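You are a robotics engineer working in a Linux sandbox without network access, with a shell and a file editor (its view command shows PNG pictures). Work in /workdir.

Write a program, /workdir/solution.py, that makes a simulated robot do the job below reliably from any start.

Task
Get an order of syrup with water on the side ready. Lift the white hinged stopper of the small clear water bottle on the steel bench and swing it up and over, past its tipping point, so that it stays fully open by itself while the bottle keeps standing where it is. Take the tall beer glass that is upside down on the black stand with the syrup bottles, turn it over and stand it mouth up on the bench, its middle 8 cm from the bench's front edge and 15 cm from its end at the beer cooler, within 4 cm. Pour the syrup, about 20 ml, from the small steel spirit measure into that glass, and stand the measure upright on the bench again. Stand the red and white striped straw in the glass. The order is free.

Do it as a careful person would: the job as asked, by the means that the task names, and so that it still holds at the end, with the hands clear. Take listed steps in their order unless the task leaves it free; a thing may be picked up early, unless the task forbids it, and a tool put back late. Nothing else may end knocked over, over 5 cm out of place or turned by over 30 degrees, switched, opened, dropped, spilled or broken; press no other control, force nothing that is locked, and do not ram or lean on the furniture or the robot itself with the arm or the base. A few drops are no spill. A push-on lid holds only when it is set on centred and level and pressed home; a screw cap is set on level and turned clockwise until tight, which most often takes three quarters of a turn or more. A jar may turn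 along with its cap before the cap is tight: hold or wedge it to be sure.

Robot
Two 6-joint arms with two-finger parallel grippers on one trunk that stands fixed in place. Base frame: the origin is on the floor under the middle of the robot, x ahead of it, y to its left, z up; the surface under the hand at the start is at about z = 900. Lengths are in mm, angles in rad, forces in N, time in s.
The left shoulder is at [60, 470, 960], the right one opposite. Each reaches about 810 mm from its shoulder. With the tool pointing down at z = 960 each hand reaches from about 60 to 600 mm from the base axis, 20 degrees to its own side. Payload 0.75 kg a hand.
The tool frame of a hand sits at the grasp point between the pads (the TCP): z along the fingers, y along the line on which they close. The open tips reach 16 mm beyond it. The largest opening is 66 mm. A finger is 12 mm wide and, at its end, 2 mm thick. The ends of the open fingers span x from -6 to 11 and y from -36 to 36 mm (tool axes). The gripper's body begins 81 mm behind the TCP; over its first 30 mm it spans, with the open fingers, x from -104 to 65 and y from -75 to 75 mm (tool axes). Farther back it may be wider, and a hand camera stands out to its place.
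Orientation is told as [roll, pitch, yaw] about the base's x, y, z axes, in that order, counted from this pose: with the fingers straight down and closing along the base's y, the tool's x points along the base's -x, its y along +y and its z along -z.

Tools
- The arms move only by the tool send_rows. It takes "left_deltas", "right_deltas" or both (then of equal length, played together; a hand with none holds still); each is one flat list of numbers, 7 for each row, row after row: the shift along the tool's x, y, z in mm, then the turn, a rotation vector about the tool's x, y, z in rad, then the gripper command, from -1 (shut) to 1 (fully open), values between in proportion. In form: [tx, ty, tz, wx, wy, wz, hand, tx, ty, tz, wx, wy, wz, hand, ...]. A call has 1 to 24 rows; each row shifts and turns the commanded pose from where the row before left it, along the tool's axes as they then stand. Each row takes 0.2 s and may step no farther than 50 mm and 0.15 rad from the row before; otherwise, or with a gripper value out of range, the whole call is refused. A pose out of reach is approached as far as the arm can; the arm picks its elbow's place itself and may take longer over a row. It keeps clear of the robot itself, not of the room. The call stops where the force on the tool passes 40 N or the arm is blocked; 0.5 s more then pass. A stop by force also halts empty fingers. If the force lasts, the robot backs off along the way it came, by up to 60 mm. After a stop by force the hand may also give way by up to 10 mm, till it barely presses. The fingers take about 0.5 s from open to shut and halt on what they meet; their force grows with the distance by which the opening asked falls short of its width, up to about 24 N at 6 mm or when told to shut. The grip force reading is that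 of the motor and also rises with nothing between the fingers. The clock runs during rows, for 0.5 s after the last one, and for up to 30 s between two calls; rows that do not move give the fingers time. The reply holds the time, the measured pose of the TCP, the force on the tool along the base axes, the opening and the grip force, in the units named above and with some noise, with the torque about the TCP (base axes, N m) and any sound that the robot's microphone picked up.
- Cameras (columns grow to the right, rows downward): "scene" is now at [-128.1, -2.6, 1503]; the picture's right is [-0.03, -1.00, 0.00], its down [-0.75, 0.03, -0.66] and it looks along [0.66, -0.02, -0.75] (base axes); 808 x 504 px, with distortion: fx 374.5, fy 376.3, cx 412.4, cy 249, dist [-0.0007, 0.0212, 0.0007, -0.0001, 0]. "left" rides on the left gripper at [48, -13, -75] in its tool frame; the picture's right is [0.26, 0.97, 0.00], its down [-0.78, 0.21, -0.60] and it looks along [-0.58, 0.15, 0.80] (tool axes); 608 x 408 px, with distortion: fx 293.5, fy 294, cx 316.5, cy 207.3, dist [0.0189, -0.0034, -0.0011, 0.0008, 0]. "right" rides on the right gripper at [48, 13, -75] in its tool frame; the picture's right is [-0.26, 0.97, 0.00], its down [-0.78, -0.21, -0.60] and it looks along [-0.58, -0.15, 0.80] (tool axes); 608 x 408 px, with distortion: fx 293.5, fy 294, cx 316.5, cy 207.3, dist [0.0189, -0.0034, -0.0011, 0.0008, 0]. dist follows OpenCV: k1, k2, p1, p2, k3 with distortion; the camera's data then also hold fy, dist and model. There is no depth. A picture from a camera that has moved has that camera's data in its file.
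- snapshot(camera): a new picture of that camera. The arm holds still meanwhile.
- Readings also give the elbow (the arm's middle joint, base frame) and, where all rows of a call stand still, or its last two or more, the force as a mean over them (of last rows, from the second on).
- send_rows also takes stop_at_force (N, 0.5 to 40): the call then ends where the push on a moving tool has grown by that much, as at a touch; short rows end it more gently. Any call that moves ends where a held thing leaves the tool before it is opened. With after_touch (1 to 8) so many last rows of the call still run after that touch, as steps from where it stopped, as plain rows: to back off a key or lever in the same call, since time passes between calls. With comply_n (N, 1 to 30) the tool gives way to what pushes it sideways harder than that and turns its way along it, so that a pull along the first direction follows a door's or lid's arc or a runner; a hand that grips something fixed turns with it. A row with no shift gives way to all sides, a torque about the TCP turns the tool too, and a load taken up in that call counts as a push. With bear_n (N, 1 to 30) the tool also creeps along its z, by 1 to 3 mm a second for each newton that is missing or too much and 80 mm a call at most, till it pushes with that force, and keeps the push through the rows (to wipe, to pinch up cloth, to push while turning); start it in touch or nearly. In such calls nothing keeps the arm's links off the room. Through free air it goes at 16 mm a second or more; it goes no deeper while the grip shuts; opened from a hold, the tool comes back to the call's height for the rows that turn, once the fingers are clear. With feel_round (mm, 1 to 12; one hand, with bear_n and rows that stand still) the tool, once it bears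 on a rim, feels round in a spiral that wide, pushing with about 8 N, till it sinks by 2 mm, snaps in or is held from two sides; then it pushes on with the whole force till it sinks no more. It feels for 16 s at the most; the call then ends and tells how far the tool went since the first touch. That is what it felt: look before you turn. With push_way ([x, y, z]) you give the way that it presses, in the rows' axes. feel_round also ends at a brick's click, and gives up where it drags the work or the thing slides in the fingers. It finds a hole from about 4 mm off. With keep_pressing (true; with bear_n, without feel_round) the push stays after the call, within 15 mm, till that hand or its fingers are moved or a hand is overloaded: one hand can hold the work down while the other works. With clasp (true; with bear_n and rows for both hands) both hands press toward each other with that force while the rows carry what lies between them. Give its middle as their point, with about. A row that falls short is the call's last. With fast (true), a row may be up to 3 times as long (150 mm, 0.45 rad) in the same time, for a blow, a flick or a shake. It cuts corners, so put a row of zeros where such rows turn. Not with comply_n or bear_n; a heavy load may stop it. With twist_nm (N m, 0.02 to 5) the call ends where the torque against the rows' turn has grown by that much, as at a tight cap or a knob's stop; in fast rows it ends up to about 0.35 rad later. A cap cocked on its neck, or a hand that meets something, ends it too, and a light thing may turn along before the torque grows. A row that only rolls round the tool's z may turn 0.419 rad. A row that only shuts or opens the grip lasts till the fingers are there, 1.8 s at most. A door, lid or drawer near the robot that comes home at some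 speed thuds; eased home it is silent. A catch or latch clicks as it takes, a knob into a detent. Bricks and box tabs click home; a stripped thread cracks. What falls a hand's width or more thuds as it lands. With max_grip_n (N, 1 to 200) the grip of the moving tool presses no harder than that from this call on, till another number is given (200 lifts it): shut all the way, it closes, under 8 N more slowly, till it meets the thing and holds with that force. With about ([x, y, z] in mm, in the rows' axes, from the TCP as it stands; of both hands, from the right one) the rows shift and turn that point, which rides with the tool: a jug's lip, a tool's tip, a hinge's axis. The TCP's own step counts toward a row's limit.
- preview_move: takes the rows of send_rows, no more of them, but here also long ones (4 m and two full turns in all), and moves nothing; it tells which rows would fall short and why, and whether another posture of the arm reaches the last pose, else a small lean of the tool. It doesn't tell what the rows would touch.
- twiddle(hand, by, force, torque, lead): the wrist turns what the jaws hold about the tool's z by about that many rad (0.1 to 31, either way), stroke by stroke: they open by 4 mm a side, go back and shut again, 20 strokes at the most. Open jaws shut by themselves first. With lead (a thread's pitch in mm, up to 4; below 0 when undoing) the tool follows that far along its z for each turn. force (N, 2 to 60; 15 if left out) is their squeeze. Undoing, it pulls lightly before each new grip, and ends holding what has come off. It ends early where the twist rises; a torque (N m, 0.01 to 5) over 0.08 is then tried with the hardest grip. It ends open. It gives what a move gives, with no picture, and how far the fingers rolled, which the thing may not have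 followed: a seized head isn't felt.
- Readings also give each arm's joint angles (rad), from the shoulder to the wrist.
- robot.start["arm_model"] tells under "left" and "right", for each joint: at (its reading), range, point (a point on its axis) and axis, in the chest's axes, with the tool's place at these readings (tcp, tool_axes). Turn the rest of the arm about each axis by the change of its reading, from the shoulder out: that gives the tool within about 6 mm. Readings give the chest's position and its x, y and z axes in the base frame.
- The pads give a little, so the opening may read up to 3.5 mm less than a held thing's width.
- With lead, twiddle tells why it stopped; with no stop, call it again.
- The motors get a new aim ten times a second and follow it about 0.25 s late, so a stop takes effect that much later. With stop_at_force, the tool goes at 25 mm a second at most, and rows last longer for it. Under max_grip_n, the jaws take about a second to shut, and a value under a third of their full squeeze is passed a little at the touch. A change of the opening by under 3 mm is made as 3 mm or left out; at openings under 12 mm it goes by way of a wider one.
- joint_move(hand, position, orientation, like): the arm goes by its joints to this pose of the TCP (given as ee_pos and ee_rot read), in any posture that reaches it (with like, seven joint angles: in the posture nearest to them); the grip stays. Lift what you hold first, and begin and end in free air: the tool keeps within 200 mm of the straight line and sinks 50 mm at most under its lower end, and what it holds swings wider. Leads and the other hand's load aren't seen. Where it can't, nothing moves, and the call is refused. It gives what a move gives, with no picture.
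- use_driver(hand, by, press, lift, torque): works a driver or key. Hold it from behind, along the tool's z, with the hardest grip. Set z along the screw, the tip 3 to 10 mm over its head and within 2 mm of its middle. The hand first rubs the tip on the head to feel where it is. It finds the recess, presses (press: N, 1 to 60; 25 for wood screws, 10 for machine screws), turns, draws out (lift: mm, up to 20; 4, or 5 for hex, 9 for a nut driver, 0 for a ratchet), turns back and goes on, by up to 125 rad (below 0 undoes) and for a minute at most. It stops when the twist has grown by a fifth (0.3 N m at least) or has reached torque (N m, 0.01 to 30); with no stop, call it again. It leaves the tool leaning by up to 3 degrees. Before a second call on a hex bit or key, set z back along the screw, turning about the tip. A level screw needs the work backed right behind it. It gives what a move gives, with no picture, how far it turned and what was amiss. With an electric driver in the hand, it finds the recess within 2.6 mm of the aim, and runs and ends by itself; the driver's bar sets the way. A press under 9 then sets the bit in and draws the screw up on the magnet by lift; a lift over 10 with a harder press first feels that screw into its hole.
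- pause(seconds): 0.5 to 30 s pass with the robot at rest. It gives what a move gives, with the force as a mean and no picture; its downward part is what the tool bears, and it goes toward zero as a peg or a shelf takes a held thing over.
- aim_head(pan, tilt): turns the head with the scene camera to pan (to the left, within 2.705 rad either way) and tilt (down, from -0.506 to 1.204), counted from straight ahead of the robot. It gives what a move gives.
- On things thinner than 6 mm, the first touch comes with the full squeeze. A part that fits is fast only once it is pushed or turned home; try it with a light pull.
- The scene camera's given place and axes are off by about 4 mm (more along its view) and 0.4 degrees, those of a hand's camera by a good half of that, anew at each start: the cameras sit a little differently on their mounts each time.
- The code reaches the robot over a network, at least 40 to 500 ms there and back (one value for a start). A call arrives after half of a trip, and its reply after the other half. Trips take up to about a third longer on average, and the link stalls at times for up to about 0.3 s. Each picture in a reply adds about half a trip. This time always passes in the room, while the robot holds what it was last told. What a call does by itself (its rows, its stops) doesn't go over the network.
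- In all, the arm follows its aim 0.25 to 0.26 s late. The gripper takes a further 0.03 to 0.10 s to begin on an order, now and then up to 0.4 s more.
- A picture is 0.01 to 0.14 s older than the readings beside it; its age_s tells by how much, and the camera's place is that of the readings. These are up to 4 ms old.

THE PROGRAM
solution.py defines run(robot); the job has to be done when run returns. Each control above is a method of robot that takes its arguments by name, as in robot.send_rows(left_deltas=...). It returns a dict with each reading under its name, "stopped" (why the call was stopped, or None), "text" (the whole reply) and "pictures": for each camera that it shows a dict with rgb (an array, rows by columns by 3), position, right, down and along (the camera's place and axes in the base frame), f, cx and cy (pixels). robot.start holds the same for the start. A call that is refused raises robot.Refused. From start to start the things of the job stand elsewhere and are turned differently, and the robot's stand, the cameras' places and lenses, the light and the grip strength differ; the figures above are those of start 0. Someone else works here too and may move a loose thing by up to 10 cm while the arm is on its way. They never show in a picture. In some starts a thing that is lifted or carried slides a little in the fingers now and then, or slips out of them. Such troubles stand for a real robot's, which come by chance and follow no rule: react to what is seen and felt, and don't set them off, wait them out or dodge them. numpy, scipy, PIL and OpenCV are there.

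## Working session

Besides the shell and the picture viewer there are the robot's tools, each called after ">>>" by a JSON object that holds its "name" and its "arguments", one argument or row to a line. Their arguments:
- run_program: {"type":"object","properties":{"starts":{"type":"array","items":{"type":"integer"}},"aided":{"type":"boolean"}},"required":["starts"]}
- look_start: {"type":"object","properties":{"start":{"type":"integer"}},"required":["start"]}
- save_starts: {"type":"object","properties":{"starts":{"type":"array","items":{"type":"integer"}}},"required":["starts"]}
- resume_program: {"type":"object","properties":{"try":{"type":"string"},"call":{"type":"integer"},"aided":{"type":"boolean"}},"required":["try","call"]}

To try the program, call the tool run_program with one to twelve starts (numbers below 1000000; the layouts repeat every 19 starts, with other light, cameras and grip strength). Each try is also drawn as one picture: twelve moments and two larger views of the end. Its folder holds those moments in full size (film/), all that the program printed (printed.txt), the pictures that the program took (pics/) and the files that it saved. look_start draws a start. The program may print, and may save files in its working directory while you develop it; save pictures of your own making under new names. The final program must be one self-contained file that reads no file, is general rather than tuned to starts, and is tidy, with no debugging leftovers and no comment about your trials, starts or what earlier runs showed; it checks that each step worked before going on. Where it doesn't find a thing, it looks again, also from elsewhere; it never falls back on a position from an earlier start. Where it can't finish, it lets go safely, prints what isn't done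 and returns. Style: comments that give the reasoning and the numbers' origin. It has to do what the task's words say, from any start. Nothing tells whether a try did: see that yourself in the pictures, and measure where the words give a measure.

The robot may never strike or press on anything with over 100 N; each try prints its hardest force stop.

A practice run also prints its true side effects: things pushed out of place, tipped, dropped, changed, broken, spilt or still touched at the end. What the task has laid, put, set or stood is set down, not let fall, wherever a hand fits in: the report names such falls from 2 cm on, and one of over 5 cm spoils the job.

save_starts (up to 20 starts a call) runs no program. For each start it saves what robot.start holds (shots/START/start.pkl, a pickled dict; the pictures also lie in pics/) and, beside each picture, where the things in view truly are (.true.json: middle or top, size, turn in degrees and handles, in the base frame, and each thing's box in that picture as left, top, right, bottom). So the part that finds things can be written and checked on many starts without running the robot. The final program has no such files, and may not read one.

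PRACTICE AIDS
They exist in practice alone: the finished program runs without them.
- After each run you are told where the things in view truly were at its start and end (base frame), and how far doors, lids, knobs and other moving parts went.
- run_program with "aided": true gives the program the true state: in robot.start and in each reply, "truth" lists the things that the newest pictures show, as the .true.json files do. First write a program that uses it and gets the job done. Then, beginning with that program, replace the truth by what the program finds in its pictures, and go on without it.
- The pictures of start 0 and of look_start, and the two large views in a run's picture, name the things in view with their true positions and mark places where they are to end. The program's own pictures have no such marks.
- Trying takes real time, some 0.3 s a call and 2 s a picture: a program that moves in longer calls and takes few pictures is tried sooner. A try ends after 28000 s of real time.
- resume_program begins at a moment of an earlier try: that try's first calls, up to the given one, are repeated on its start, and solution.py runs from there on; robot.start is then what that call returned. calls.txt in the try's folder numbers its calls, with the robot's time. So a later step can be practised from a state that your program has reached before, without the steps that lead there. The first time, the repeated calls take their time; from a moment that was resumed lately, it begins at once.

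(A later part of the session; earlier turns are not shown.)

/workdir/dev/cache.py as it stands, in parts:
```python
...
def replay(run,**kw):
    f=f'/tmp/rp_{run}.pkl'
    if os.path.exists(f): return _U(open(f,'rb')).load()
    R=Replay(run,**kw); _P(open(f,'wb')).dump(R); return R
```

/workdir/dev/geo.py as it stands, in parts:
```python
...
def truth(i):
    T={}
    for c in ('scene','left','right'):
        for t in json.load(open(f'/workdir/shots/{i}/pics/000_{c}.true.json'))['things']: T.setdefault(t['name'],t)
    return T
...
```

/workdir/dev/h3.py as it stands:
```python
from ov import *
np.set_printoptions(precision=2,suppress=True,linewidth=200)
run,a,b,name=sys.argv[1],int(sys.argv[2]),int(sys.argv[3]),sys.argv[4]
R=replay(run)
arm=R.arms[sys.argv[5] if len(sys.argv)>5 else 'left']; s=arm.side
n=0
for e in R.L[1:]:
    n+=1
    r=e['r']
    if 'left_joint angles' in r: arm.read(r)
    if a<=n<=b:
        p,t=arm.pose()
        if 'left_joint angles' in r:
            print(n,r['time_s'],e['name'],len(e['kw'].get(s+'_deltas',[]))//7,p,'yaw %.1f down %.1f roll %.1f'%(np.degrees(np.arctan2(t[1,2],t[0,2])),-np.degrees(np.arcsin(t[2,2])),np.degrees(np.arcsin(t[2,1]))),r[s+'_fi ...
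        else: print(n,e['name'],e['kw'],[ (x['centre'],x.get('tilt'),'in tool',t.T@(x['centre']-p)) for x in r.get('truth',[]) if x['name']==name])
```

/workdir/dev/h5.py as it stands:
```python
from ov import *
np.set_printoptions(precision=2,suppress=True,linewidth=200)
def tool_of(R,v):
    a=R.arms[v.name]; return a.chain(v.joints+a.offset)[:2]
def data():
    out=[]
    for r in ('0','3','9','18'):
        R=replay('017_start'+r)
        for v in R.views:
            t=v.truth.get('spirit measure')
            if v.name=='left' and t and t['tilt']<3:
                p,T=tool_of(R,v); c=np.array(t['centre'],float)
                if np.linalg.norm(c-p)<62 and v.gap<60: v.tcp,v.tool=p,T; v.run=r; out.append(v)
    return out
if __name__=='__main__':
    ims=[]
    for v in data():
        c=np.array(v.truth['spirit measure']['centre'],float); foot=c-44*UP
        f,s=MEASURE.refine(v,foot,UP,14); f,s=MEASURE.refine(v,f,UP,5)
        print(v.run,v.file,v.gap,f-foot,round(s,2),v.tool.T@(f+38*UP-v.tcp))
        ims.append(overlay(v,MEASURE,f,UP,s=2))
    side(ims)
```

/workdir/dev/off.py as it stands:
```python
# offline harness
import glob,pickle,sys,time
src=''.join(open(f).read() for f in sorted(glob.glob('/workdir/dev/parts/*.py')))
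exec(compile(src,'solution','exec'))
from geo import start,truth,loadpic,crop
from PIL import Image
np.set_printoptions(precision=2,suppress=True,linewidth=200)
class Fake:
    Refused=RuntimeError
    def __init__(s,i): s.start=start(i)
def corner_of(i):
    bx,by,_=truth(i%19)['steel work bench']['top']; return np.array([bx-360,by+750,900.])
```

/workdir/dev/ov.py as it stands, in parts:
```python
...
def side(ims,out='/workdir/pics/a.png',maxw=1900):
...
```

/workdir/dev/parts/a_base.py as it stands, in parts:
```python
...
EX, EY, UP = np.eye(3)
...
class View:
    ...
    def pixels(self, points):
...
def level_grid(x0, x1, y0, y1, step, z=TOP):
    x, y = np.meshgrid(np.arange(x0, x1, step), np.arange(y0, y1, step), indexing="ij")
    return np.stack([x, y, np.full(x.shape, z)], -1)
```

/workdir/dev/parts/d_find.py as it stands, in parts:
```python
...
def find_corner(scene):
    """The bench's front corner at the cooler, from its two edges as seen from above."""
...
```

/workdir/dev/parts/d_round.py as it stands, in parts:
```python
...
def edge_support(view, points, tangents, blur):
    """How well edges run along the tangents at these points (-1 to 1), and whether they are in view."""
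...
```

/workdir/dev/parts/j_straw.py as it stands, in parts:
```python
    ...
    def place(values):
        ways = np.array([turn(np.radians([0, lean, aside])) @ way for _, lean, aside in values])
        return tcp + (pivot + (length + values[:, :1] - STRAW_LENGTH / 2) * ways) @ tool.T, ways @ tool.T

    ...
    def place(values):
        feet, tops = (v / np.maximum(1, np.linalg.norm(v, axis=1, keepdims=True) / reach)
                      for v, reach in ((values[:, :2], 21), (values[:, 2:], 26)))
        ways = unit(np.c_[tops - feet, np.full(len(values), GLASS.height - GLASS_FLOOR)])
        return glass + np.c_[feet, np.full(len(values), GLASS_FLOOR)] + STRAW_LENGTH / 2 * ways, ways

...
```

```bash
cd /workdir/dev; python3 h3.py 017_start9 104 113 'tall beer glass' | grep -v match;  python3 h3.py 017_start18 70 79 'tall beer glass' | grep -v match; grep -h "look\|at grasp\|take the glass" /workdir/runs/017_start*/printed.txt | grep -v "plan look"; cat > h12.py <<'E'
from h5 import *
ims=[]
for r,fs in (('0',('114','123')),('9',None)):
    R=replay('017_start'+r); C=find_corner(R.views[0])
    vs=[v for v in R.views if v.name=='left' and v.tag=='glass' and v.gap>50 and v.place[1]>C[1]+20]
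    for v in vs[:2]:
        im=cv2.resize(v.rgb,None,fx=1.5,fy=1.5,interpolation=cv2.INTER_CUBIC); im=(255*(im/255.)**0.55).astype(np.uint8)
        def seg(a,b,c):
            P=C+np.array(a)+(np.array(b)-np.array(a))*np.linspace(0,1,30)[:,None]
            for u in v.pixels(P): cv2.circle(im,tuple(np.rint(u*1.5).astype(int).tolist()),1,c,-1)
        seg((253,204,0),(253,204,300),(0,255,0)); seg((253,204,0),(450,204,0),(0,255,0)); seg((253,204,0),(253,300,0),(0,255,0))
        seg((82,220,78),(255,220,78),(0,255,255)); seg((82,220,20),(255,220,20),(0,255,255))
        cv2.putText(im,v.file,(4,12),0,.4,(255,255,0),1); ims.append(im)
side(ims)
E
python3 h12.py | grep -v match
```

```text
104 219.4 send_rows 5 [508.66 395.94 994.33] yaw 39.9 down -3.9 roll -0.1 53.6 0.1 [2.8, -1.7, 6.7] None
105 220.4 send_rows 1 [508.68 395.8  993.54] yaw 39.9 down -4.0 roll 0.1 59.6 0.0 [2.9, -1.7, 6.1] None
106 221.6 send_rows 3 [531.39 417.09 995.5 ] yaw 40.2 down -4.0 roll -0.0 59.6 0.1 [-13.4, 6.1, 4.4] None
107 snapshot {'camera': 'left'} [([588.0, 451.0, 979.0], 180, 'in tool', array([ 21.03, -10.6 ,  63.82]))]
108 224.2 send_rows 9 [559.31 440.68 999.45] yaw 40.0 down -4.2 roll 0.2 59.6 0.0 [-15.5, 4.7, 3.8] None
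109 226.5 send_rows 8 [578.93 455.17 999.95] yaw 39.5 down -3.9 roll 0.0 59.6 0.0 [-17.5, 1.8, 4.6] None
110 228.1 send_rows 4 [580.65 457.02 999.79] yaw 39.7 down -3.9 roll -0.0 46.8 21.1 [-13.5, 2.9, 2.4] None
111 229.5 send_rows 4 [ 580.19  459.44 1012.17] yaw 40.2 down -2.9 roll 0.4 46.8 20.6 [-1.4, -0.9, -14.1] None
112 232.3 send_rows 11 [ 496.22  387.41 1017.44] yaw 40.1 down -4.0 roll -0.2 46.8 21.3 [14.6, -8.3, -11.1] None
113 snapshot {'camera': 'left'} [([506.0, 383.0, 995.0], 180, 'in tool', array([22.74, -9.6 ,  3.07]))]
70 184.9 send_rows 2 [586.41 413.28 992.65] yaw 39.9 down -3.5 roll 0.2 60.0 0.1 [5.3, -3.5, -1.3] None
71 186.1 send_rows 2 [586.93 413.72 993.85] yaw 39.8 down -3.8 roll 0.2 60.0 0.0 [4.2, -1.9, -6.0] None
72 187.3 send_rows 2 [586.37 414.44 996.77] yaw 40.2 down -4.3 roll 0.0 60.0 0.0 [-2.8, 0.7, -6.7] None
73 snapshot {'camera': 'left'} [([638.0, 451.0, 979.0], 180, 'in tool', array([22.42, -5.4 , 61.53]))]
74 190.1 send_rows 8 [613.09 436.65 995.35] yaw 40.6 down -4.1 roll 0.0 60.0 0.0 [-13.8, 4.0, 4.1] None
75 192.5 send_rows 8 [634.44 452.06 999.93] yaw 39.5 down -3.8 roll 0.4 60.0 0.0 [-10.6, 0.0, 3.2] None
76 194.3 send_rows 4 [634.65 452.43 999.65] yaw 39.5 down -3.8 roll 0.4 46.9 33.5 [-9.1, 2.3, 2.3] None
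77 195.9 send_rows 4 [ 632.7   454.4  1010.71] yaw 40.1 down -3.2 roll -0.0 46.9 33.1 [0.4, -0.5, -11.5] None
78 198.9 send_rows 11 [ 549.82  383.4  1015.59] yaw 40.2 down -3.8 roll -0.1 46.9 33.1 [14.2, -7.6, -9.7] None
79 snapshot {'camera': 'left'} [([554.0, 382.0, 994.0], 180, 'in tool', array([21.7 , -3.73,  0.86]))]
   first look [-1.5 -3.3  0. ] 0.59
   plan take the glass merit 8.4
   second look [4.62 5.68 3.11] 0.57
   at grasp [-0.16 -7.07 -3.79]
    job.look_at(arm, job.measure + 70 * UP, 170)  #D
  File "solution.py", line 1089, in look_at
    self.room.travel(arm, *pick_best(options, 0, f"look at {np.round(target)}"))
<run_path>.Trouble: there is no clear way to look at [ 641. -109.  970.]
   first look [-0.3 -0.3  0. ] 0.6
   plan take the glass merit 6.1
   second look [ 0.9   0.92 -1.3 ] 0.72
   at grasp [-1.22 -1.26  0.38]
   first look [-1.1 -2.6  0. ] 0.54
   plan take the glass merit 7.8
   second look [ 3.43  4.39 -1.08] 0.65
   at grasp [ 0.98 -1.82 -2.54]
   first look [-1.1 -0.3  0. ] 0.51
   plan take the glass merit 5.3
   second look [2.6  3.3  0.15] 0.64
   at grasp [ 0.04 -1.79 -2.25]
```

View /workdir/pics/a.png

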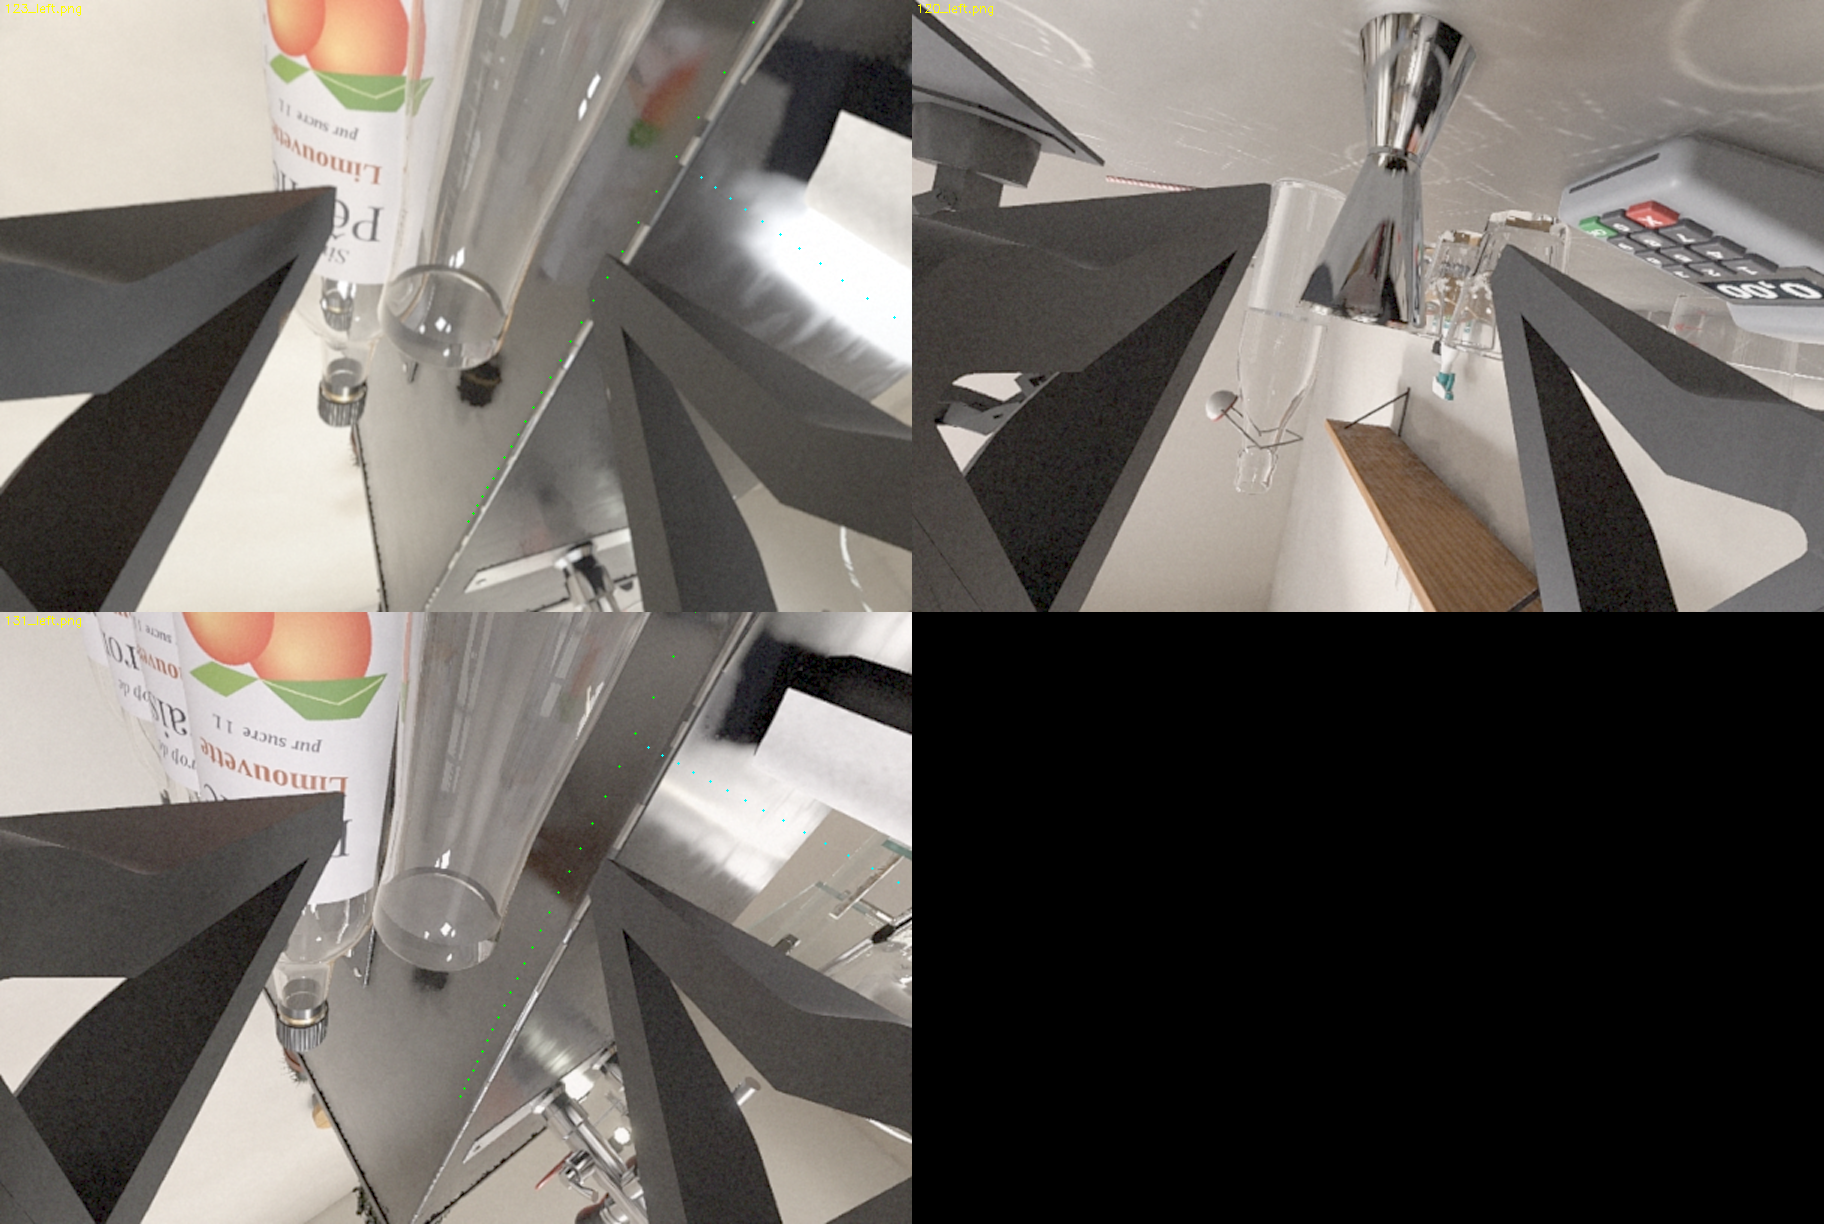

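```bash
cd /workdir/dev; cat > h13.py <<'E'
from h5 import *
acc=0; ims=[]
for r in ('0','3','9','18'):
    R=replay('017_start'+r); C=find_corner(R.views[0])
    G=level_grid(210,280,165,225,0.5,0)
    P=(C+G.reshape(-1,3))[:,None]+np.arange(90,300,6.)[:,None]*UP
    tot=0;n=0; used=[]
    for v in R.views:
        if v.name=='right' or (v.name=='scene' and v.file[:3]!='002'): continue
        s,seen=edge_support(v,P,UP+0*P,0.7)
        if seen.mean()>0.5 and v.gap!=None and v.gap<50: continue
        if seen.mean()>0.5: tot=tot+s.mean(1); n+=1; used.append(v.file)
    tot=(tot/n).reshape(G.shape[:2]); i=np.unravel_index(tot.argmax(),tot.shape); print(r,C,G[i],tot.max(),used)
    acc=acc+tot
    ims.append(cv2.applyColorMap(cv2.resize((np.clip(tot,0,1)*255).astype(np.uint8),None,fx=3,fy=3),cv2.COLORMAP_JET)[...,::-1])
i=np.unravel_index(acc.argmax(),acc.shape); print(G[i])
ims.append(cv2.applyColorMap(cv2.resize((np.clip(acc/4,0,1)*255).astype(np.uint8),None,fx=3,fy=3),cv2.COLORMAP_JET)[...,::-1])
side(ims)
E
python3 h13.py | grep -v match
```

```text
0 [262. 236. 900.] [247. 202.   0.] 0.7071897928554502 ['002_scene.png', '114_left.png', '123_left.png']
3 [318. 333. 900.] [241.5 199.5   0. ] 0.7173393466939952 ['002_scene.png', '083_left.png', '088_left.png']
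9 [304. 292. 900.] [239.5 199.    0. ] 0.6950926036152123 ['002_scene.png', '125_left.png', '131_left.png']
18 [360. 290. 900.] [240.5 201.    0. ] 0.7923342155017309 ['002_scene.png', '083_left.png', '094_left.png']
[240. 198.   0.]
```

View /workdir/pics/a.png

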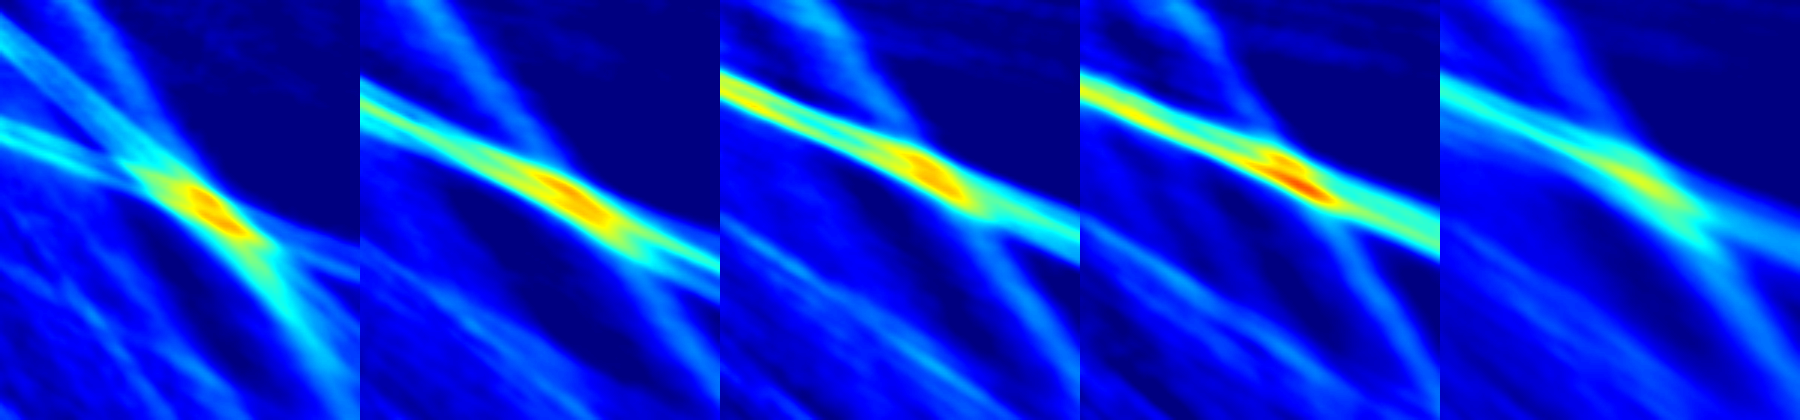

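```bash
cd /workdir/dev
cat > h14.py <<'E'
from h5 import *
ims=[]
for r in ('3','9','18'):
    R=replay('017_start'+r)
    for v in R.views:
        if v.name=='left' and v.tag=='syrup' and v.place[2]>1100 and v.gap>50:
            for nm,h,w in (('spirit measure',30,38),('tall beer glass',-60,45)):
                c=np.array(v.truth[nm]['centre'],float)
                if np.linalg.norm((c-v.place)[:2])>110: continue
                c=c+h*UP; u=v.pixels(c); k=int(w*294/np.linalg.norm(c-v.place))
                if not(k<u[0]<608-k and 0<u[1]<408): continue
                M=np.array([[k/150,0,u[0]-k],[0,k/150,u[1]-k]]); im=cv2.warpAffine(v.rgb,M,(300,300),flags=cv2.WARP_INVERSE_MAP|cv2.INTER_CUBIC)
                cv2.putText(im,r+' '+v.file,(4,12),0,.4,(255,255,0),1); ims.append(im); print(r,v.file,nm,v.place-c)
side(ims,maxw=1800)
E
python3 h14.py | grep -v match
```

```text
3 123_left.png spirit measure [-71.85  69.84 132.42]
3 174_left.png spirit measure [-43.35  91.49 130.83]
18 127_left.png spirit measure [-69.09  83.13 126.53]
18 181_left.png spirit measure [-68.42  84.63 130.2 ]
```

View /workdir/pics/a.png

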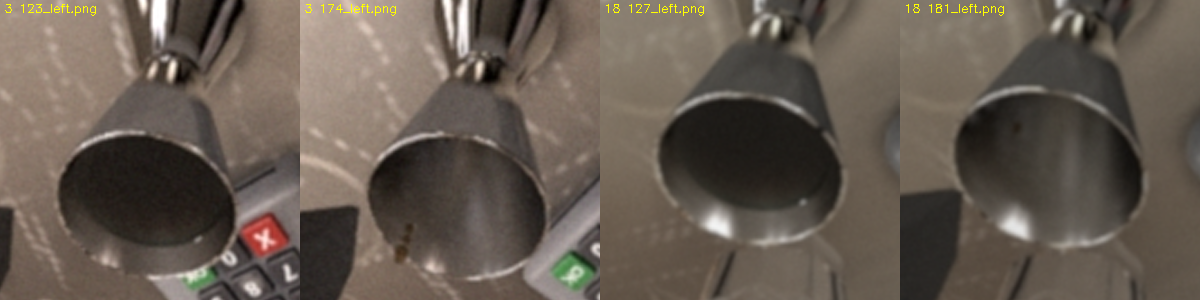

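```bash
cd /workdir/dev; cat > h14.py <<'E'
from h5 import *
ims=[]
for r in ('3','9','18'):
    R=replay('017_start'+r)
    vs=[v for v in R.views if v.tag=='syrup']
    L=[v for v in vs if v.name=='left']; S=[v for v in vs if v.name=='scene']
    S2=[v for v in R.views if v.tag=='straw' and v.name=='scene']; R2=[v for v in R.views if v.tag=='straw' and v.name=='right']
    for v in (L[0],L[-1],S[0],S2[0],R2[-3],R2[-1]):
        c=np.array(v.truth['tall beer glass']['centre'],float)-60*UP; u=v.pixels(c); k=int(50*v.focal[0]/np.linalg.norm(c-v.place))
        M=np.array([[k/150,0,u[0]-k],[0,k/150,u[1]-k]]); im=cv2.warpAffine(v.rgb,M,(300,300),flags=cv2.WARP_INVERSE_MAP|cv2.INTER_CUBIC)
        cv2.putText(im,r+' '+v.file,(4,12),0,.4,(255,255,0),1); ims.append(im); print(r,v.file,v.place-c)
side(ims,maxw=1800)
E
python3 h14.py | grep -v match
```

```text
3 118_left.png [-110.52   -0.86  258.09]
3 177_left.png [-14.72 114.22 251.72]
3 117_scene.png [-515.74 -180.56  591.59]
3 180_scene.png [-515.74 -180.56  591.59]
3 208_right.png [ -87.67 -129.44  361.61]
3 216_right.png [ -76.46 -117.46  250.96]
9 159_left.png [-117.64   13.68  253.68]
9 220_left.png [-12.33 118.06 252.58]
9 158_scene.png [-523.1  -130.99  591.29]
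9 223_scene.png [-523.1  -130.99  591.29]
9 248_right.png [-106.96  -87.91  352.85]
9 256_right.png [-95.41 -80.6  243.98]
18 122_left.png [-115.33    2.72  252.05]
18 186_left.png [-21.79 116.1  247.32]
18 121_scene.png [-567.2  -131.46  592.79]
18 189_scene.png [-567.2  -131.46  592.79]
18 212_right.png [ -43.21 -133.57  363.25]
18 220_right.png [ -40.29 -122.41  248.32]
```

View /workdir/pics/a.png

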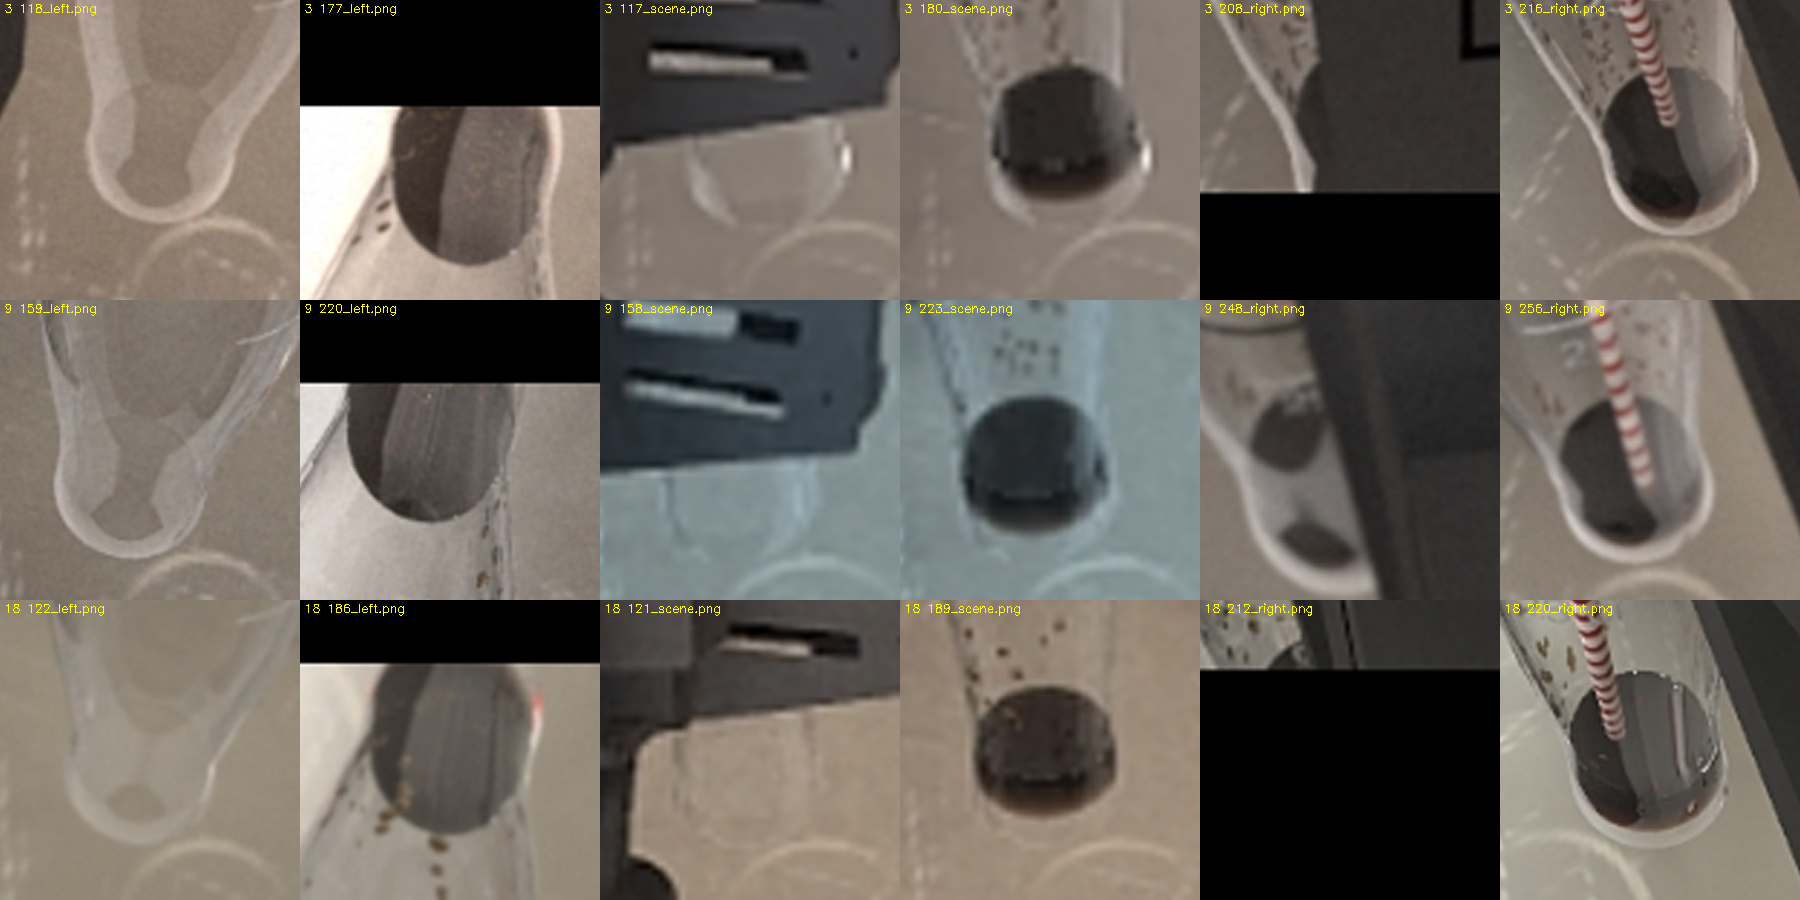

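```bash
cd /workdir/dev; grep -h "straw" /workdir/runs/017_start{3,9,18}/printed.txt | cut -c1-330; cat > h15.py <<'E'
from h5 import *
ims=[]
for r in ('3','9','18'):
    R=replay('017_start'+r)
    for v in R.views:
        if v.tag=='straw' and v.name=='right' and v.gap<7:
            im=(255*(v.rgb/255.)**0.7).astype(np.uint8)[:,100:560].copy(); cv2.putText(im,r+' '+v.file,(4,12),0,.4,(255,255,0),1); ims.append(im)
side(ims,maxw=1900)
E
python3 h15.py | grep -v match
```

```text
   straw [437.84 -47.7  903.  ] [-0.99  0.13  0.  ] 0.94 {'name': 'paper straw', 'centre': [431.0, -44.0, 903.0], 'size': [197.0, 6.0, 6.0], 'yaw': -7.0, 'tilt': 0, 'foot_top_z': [900.0, 906.0]}
   plan take the straw merit 18.1
   straw plan right [ 0.99 -0.13 -0.  ] 15
   straw again [0.48 0.06 0.  ] [-0.99  0.13  0.  ] 0.81 (array([436.72, -47.3 , 903.  ]), array([-0.99,  0.13,  0.  ]), np.float64(0.9933646321296692))
   straw gap 5.0 5.0 [-160.37   -0.     60.27] [-0.97 -0.    0.26] (array([-107.35,   -7.22,  121.86]), array([-0.72, -0.05,  0.69]), np.float64(0.17706362347976834)) {'name': 'paper straw', 'centre': [432.0, -41.0, 966.0], 'size': [197.0, 6.0, 6.0], 'yaw': -7.0, 'tilt': 23, 'foot_top_z': [962.0, 970.0]}
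   plan put the straw in merit 12.1
   straw held 47.58677912689566 [-158.77   -1.65   67.02] [-0.95 -0.01  0.3 ] 0.19 {'name': 'paper straw', 'centre': [373.0, 161.0, 1178.0], 'size': [197.0, 6.0, 6.0], 'yaw': 47.0, 'tilt': 110, 'foot_top_z': [1086.0, 1271.0]}
   straw in {'name': 'paper straw', 'centre': [394.0, 187.0, 1017.0], 'size': [197.0, 6.0, 6.0], 'yaw': 49.0, 'tilt': 93, 'foot_top_z': [918.0, 1115.0]}
   straw stands (array([ 392.22,  174.07, 1008.08]), array([-0.15, -0.16,  0.98]), np.float64(0.6901016414368926)) {'name': 'paper straw', 'centre': [385.0, 177.0, 1010.0], 'size': [197.0, 6.0, 6.0], 'yaw': 48.0, 'tilt': 100, 'foot_top_z': [913.0, 1108.0]}
   straw stands (array([ 395.67,  174.76, 1006.82]), array([-0.22, -0.16,  0.96]), np.float64(0.8697375655174255))
   straw [ 363.9  -170.52  903.  ] [0.77 0.64 0.  ] 0.97 {'name': 'paper straw', 'centre': [369.0, -175.0, 903.0], 'size': [197.0, 6.0, 6.0], 'yaw': -141.0, 'tilt': 0, 'foot_top_z': [900.0, 906.0]}
   plan take the straw merit 19.4
   straw plan right [0.77 0.64 0.  ] 15
   straw again [0.54 0.67 0.  ] [0.77 0.64 0.  ] 0.94 (array([ 365.2 , -168.89,  903.  ]), array([0.77, 0.64, 0.  ]), np.float64(0.9815579056739807))
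   straw gap 5.0 5.0 [-161.22    0.     60.03] [-0.96 -0.    0.26] (array([-161.3 ,    1.27,   58.86]), array([-0.97,  0.01,  0.26]), np.float64(0.5828217339550593)) {'name': 'paper straw', 'centre': [369.0, -175.0, 960.0], 'size': [197.0, 6.0, 6.0], 'yaw': -140.0, 'tilt': 23, 'foot_top_z': [956.0, 964.0]}
   plan put the straw in merit 14.3
   straw held 36.73568229759262 [-136.35   -0.82   78.46] [-0.91 -0.01  0.41] 0.21 {'name': 'paper straw', 'centre': [373.0, 110.0, 1183.0], 'size': [197.0, 6.0, 6.0], 'yaw': -144.0, 'tilt': 109, 'foot_top_z': [1089.0, 1276.0]}
   straw in {'name': 'paper straw', 'centre': [394.0, 131.0, 1011.0], 'size': [197.0, 6.0, 6.0], 'yaw': 37.0, 'tilt': 86, 'foot_top_z': [913.0, 1110.0]}
   straw stands (array([ 402.69,  150.69, 1010.24]), array([0.06, 0.05, 1.  ]), np.float64(0.7767318507910019)) {'name': 'paper straw', 'centre': [404.0, 140.0, 1010.0], 'size': [197.0, 6.0, 6.0], 'yaw': 38.0, 'tilt': 79, 'foot_top_z': [913.0, 1107.0]}
   straw stands (array([ 380.77,  138.09, 1007.34]), array([-0.25, -0.01,  0.97]), np.float64(0.959364116191864))
   straw [ 422.46 -102.1   903.  ] [-0.99  0.11  0.  ] 0.97 {'name': 'paper straw', 'centre': [420.0, -104.0, 903.0], 'size': [197.0, 6.0, 6.0], 'yaw': 174.0, 'tilt': 0, 'foot_top_z': [900.0, 906.0]}
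   plan take the straw merit 19.4
   straw plan right [ 0.99 -0.11 -0.  ] 15
   straw again [0.04 0.15 0.  ] [-0.99  0.11  0.  ] 0.82 (array([ 422.07, -101.93,  903.  ]), array([-0.99,  0.11,  0.  ]), np.float64(0.9966561198234558))
   straw gap 5.0 5.0 [-165.21   -0.     49.3 ] [-0.97 -0.    0.26] (array([-147.6 ,   -3.9 ,   36.52]), array([-0.98, -0.03,  0.21]), np.float64(0.08770881036832097)) {'name': 'paper straw', 'centre': [418.0, -101.0, 963.0], 'size': [197.0, 6.0, 6.0], 'yaw': 175.0, 'tilt': 11, 'foot_top_z': [960.0, 967.0]}
   plan put the straw in merit 10.5
   straw held 72.96323950508709 [-167.46    7.35   50.18] [-0.96  0.04  0.26] 0.68 {'name': 'paper straw', 'centre': [431.0, 102.0, 1178.0], 'size': [197.0, 6.0, 6.0], 'yaw': -108.0, 'tilt': 109, 'foot_top_z': [1084.0, 1272.0]}
   straw in {'name': 'paper straw', 'centre': [436.0, 140.0, 1023.0], 'size': [197.0, 6.0, 6.0], 'yaw': -120.0, 'tilt': 93, 'foot_top_z': [925.0, 1122.0]}
   straw stands (array([ 431.93,  129.7 , 1008.46]), array([-0.05, -0.2 ,  0.98]), np.float64(0.8744691610336304)) {'name': 'paper straw', 'centre': [434.0, 128.0, 1010.0], 'size': [197.0, 6.0, 6.0], 'yaw': -105.0, 'tilt': 100, 'foot_top_z': [913.0, 1108.0]}
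   straw stands (array([ 431.96,  130.03, 1006.4 ]), array([-0.21, -0.19,  0.96]), np.float64(0.9483387470245361))
```

View /workdir/pics/a.png

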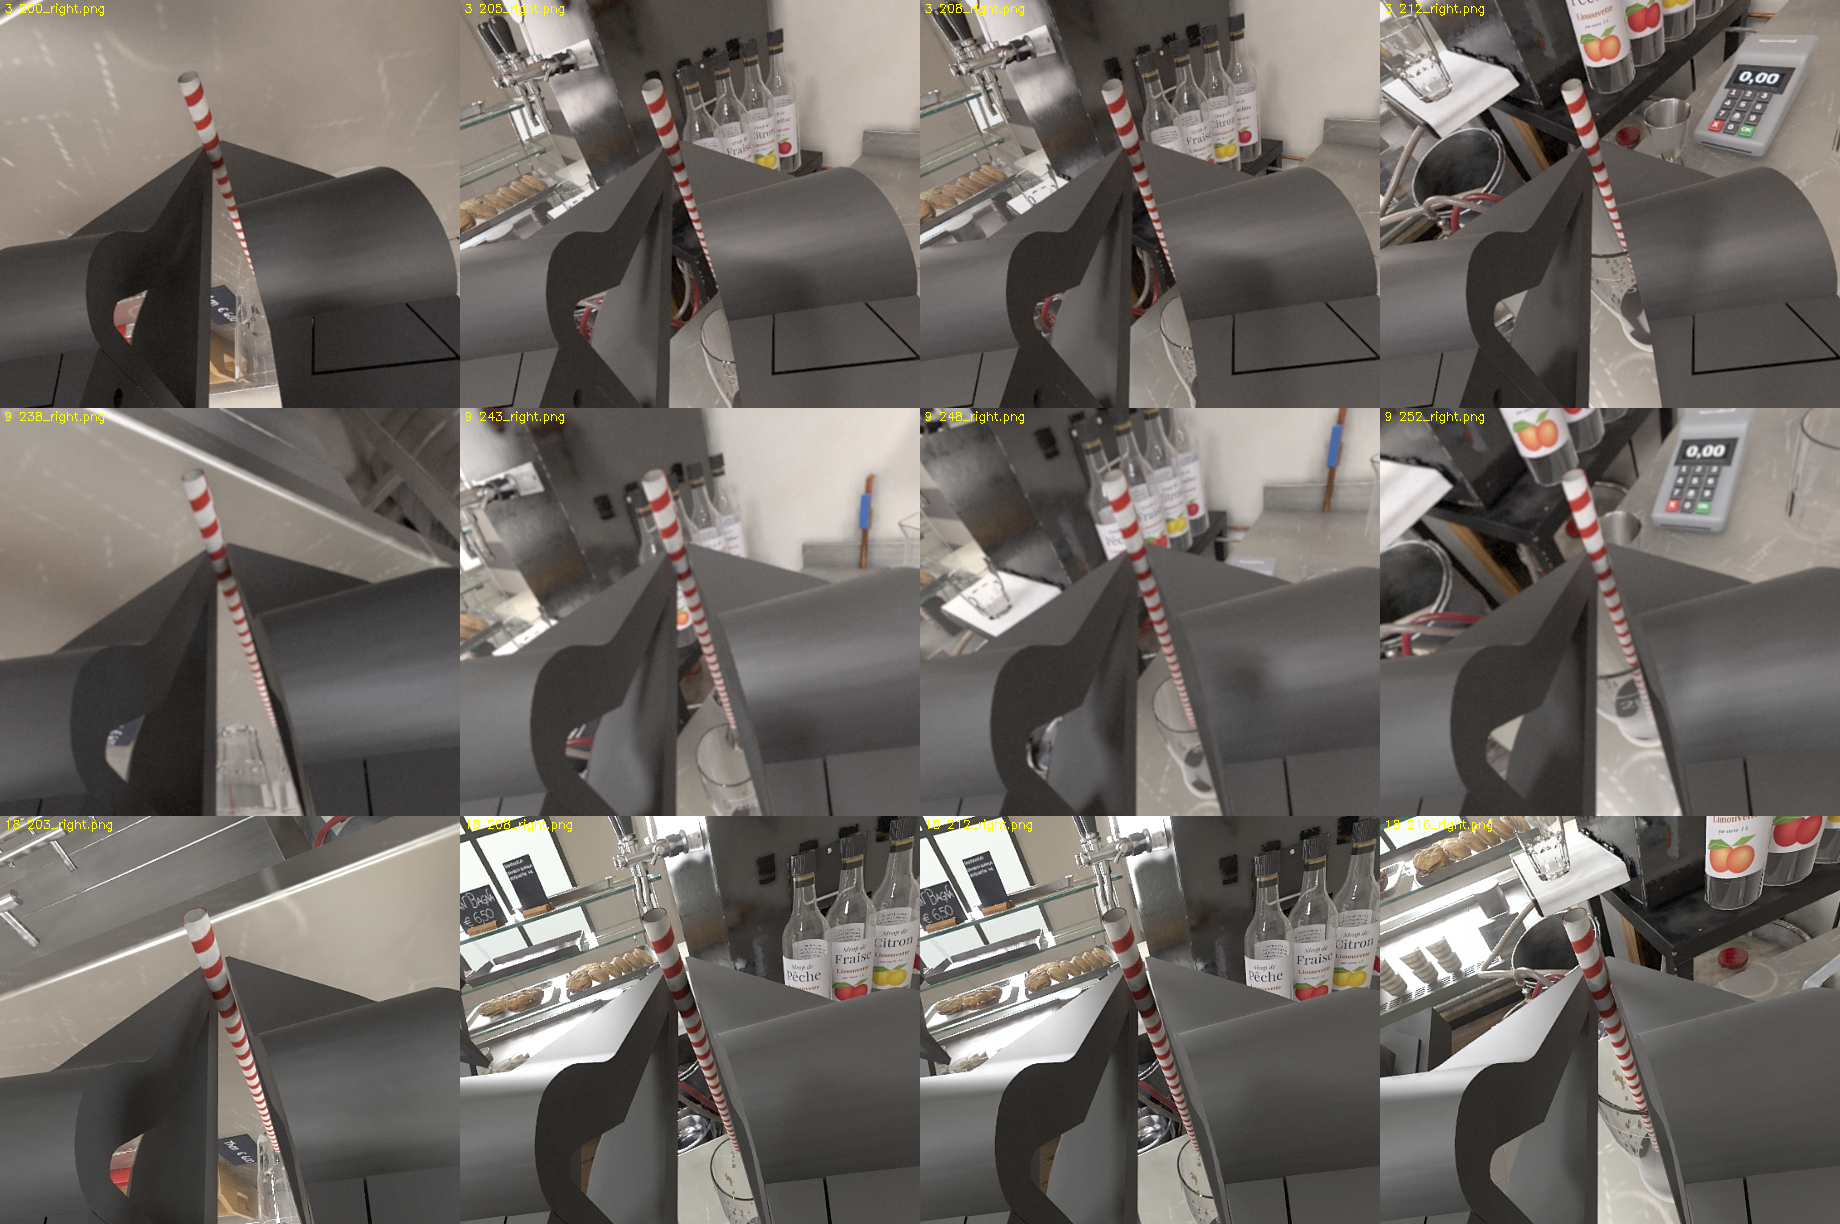

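```bash
cd /workdir/dev; cat > h15.py <<'E'
from h5 import *
ims=[]
for r in ('3','9','18'):
    R=replay('017_start'+r); out=[]
    for i,v in enumerate(R.views[:-1]):
        w=R.views[i+1]
        if v.tag=='straw' and v.name=='scene' and w.name=='right' and w.gap<7:
            p,T=tool_of(R,w); u=v.pixels(np.array(v.truth['paper straw']['centre'],float)).astype(int)
            x0,y0=max(0,u[0]-75),max(0,u[1]-80)
            im=(255*(v.rgb/255.)**0.8).astype(np.uint8); im[v.free==0]=im[v.free==0]*[.7,.7,1]
            im=cv2.resize(im[y0:y0+160,x0:x0+150],None,fx=3,fy=3,interpolation=cv2.INTER_CUBIC)
            end={'3':[-160.4,0,60.3],'9':[-161.2,0,60],'18':[-165.2,0,49.3]}[r]
            for a in np.linspace(0,197,8):
                q=v.pixels(p+T@(end-a*np.array([-.966,0,.26]))); cv2.circle(im,tuple(np.rint((q-[x0,y0]+.5)*3).astype(int).tolist()),2,(0,255,0),-1)
            cv2.putText(im,r+' '+v.file,(4,12),0,.4,(255,255,0),1); ims.append(im)
side(ims,maxw=1850)
E
python3 h15.py | grep -v match
```

```text
(no output)
```

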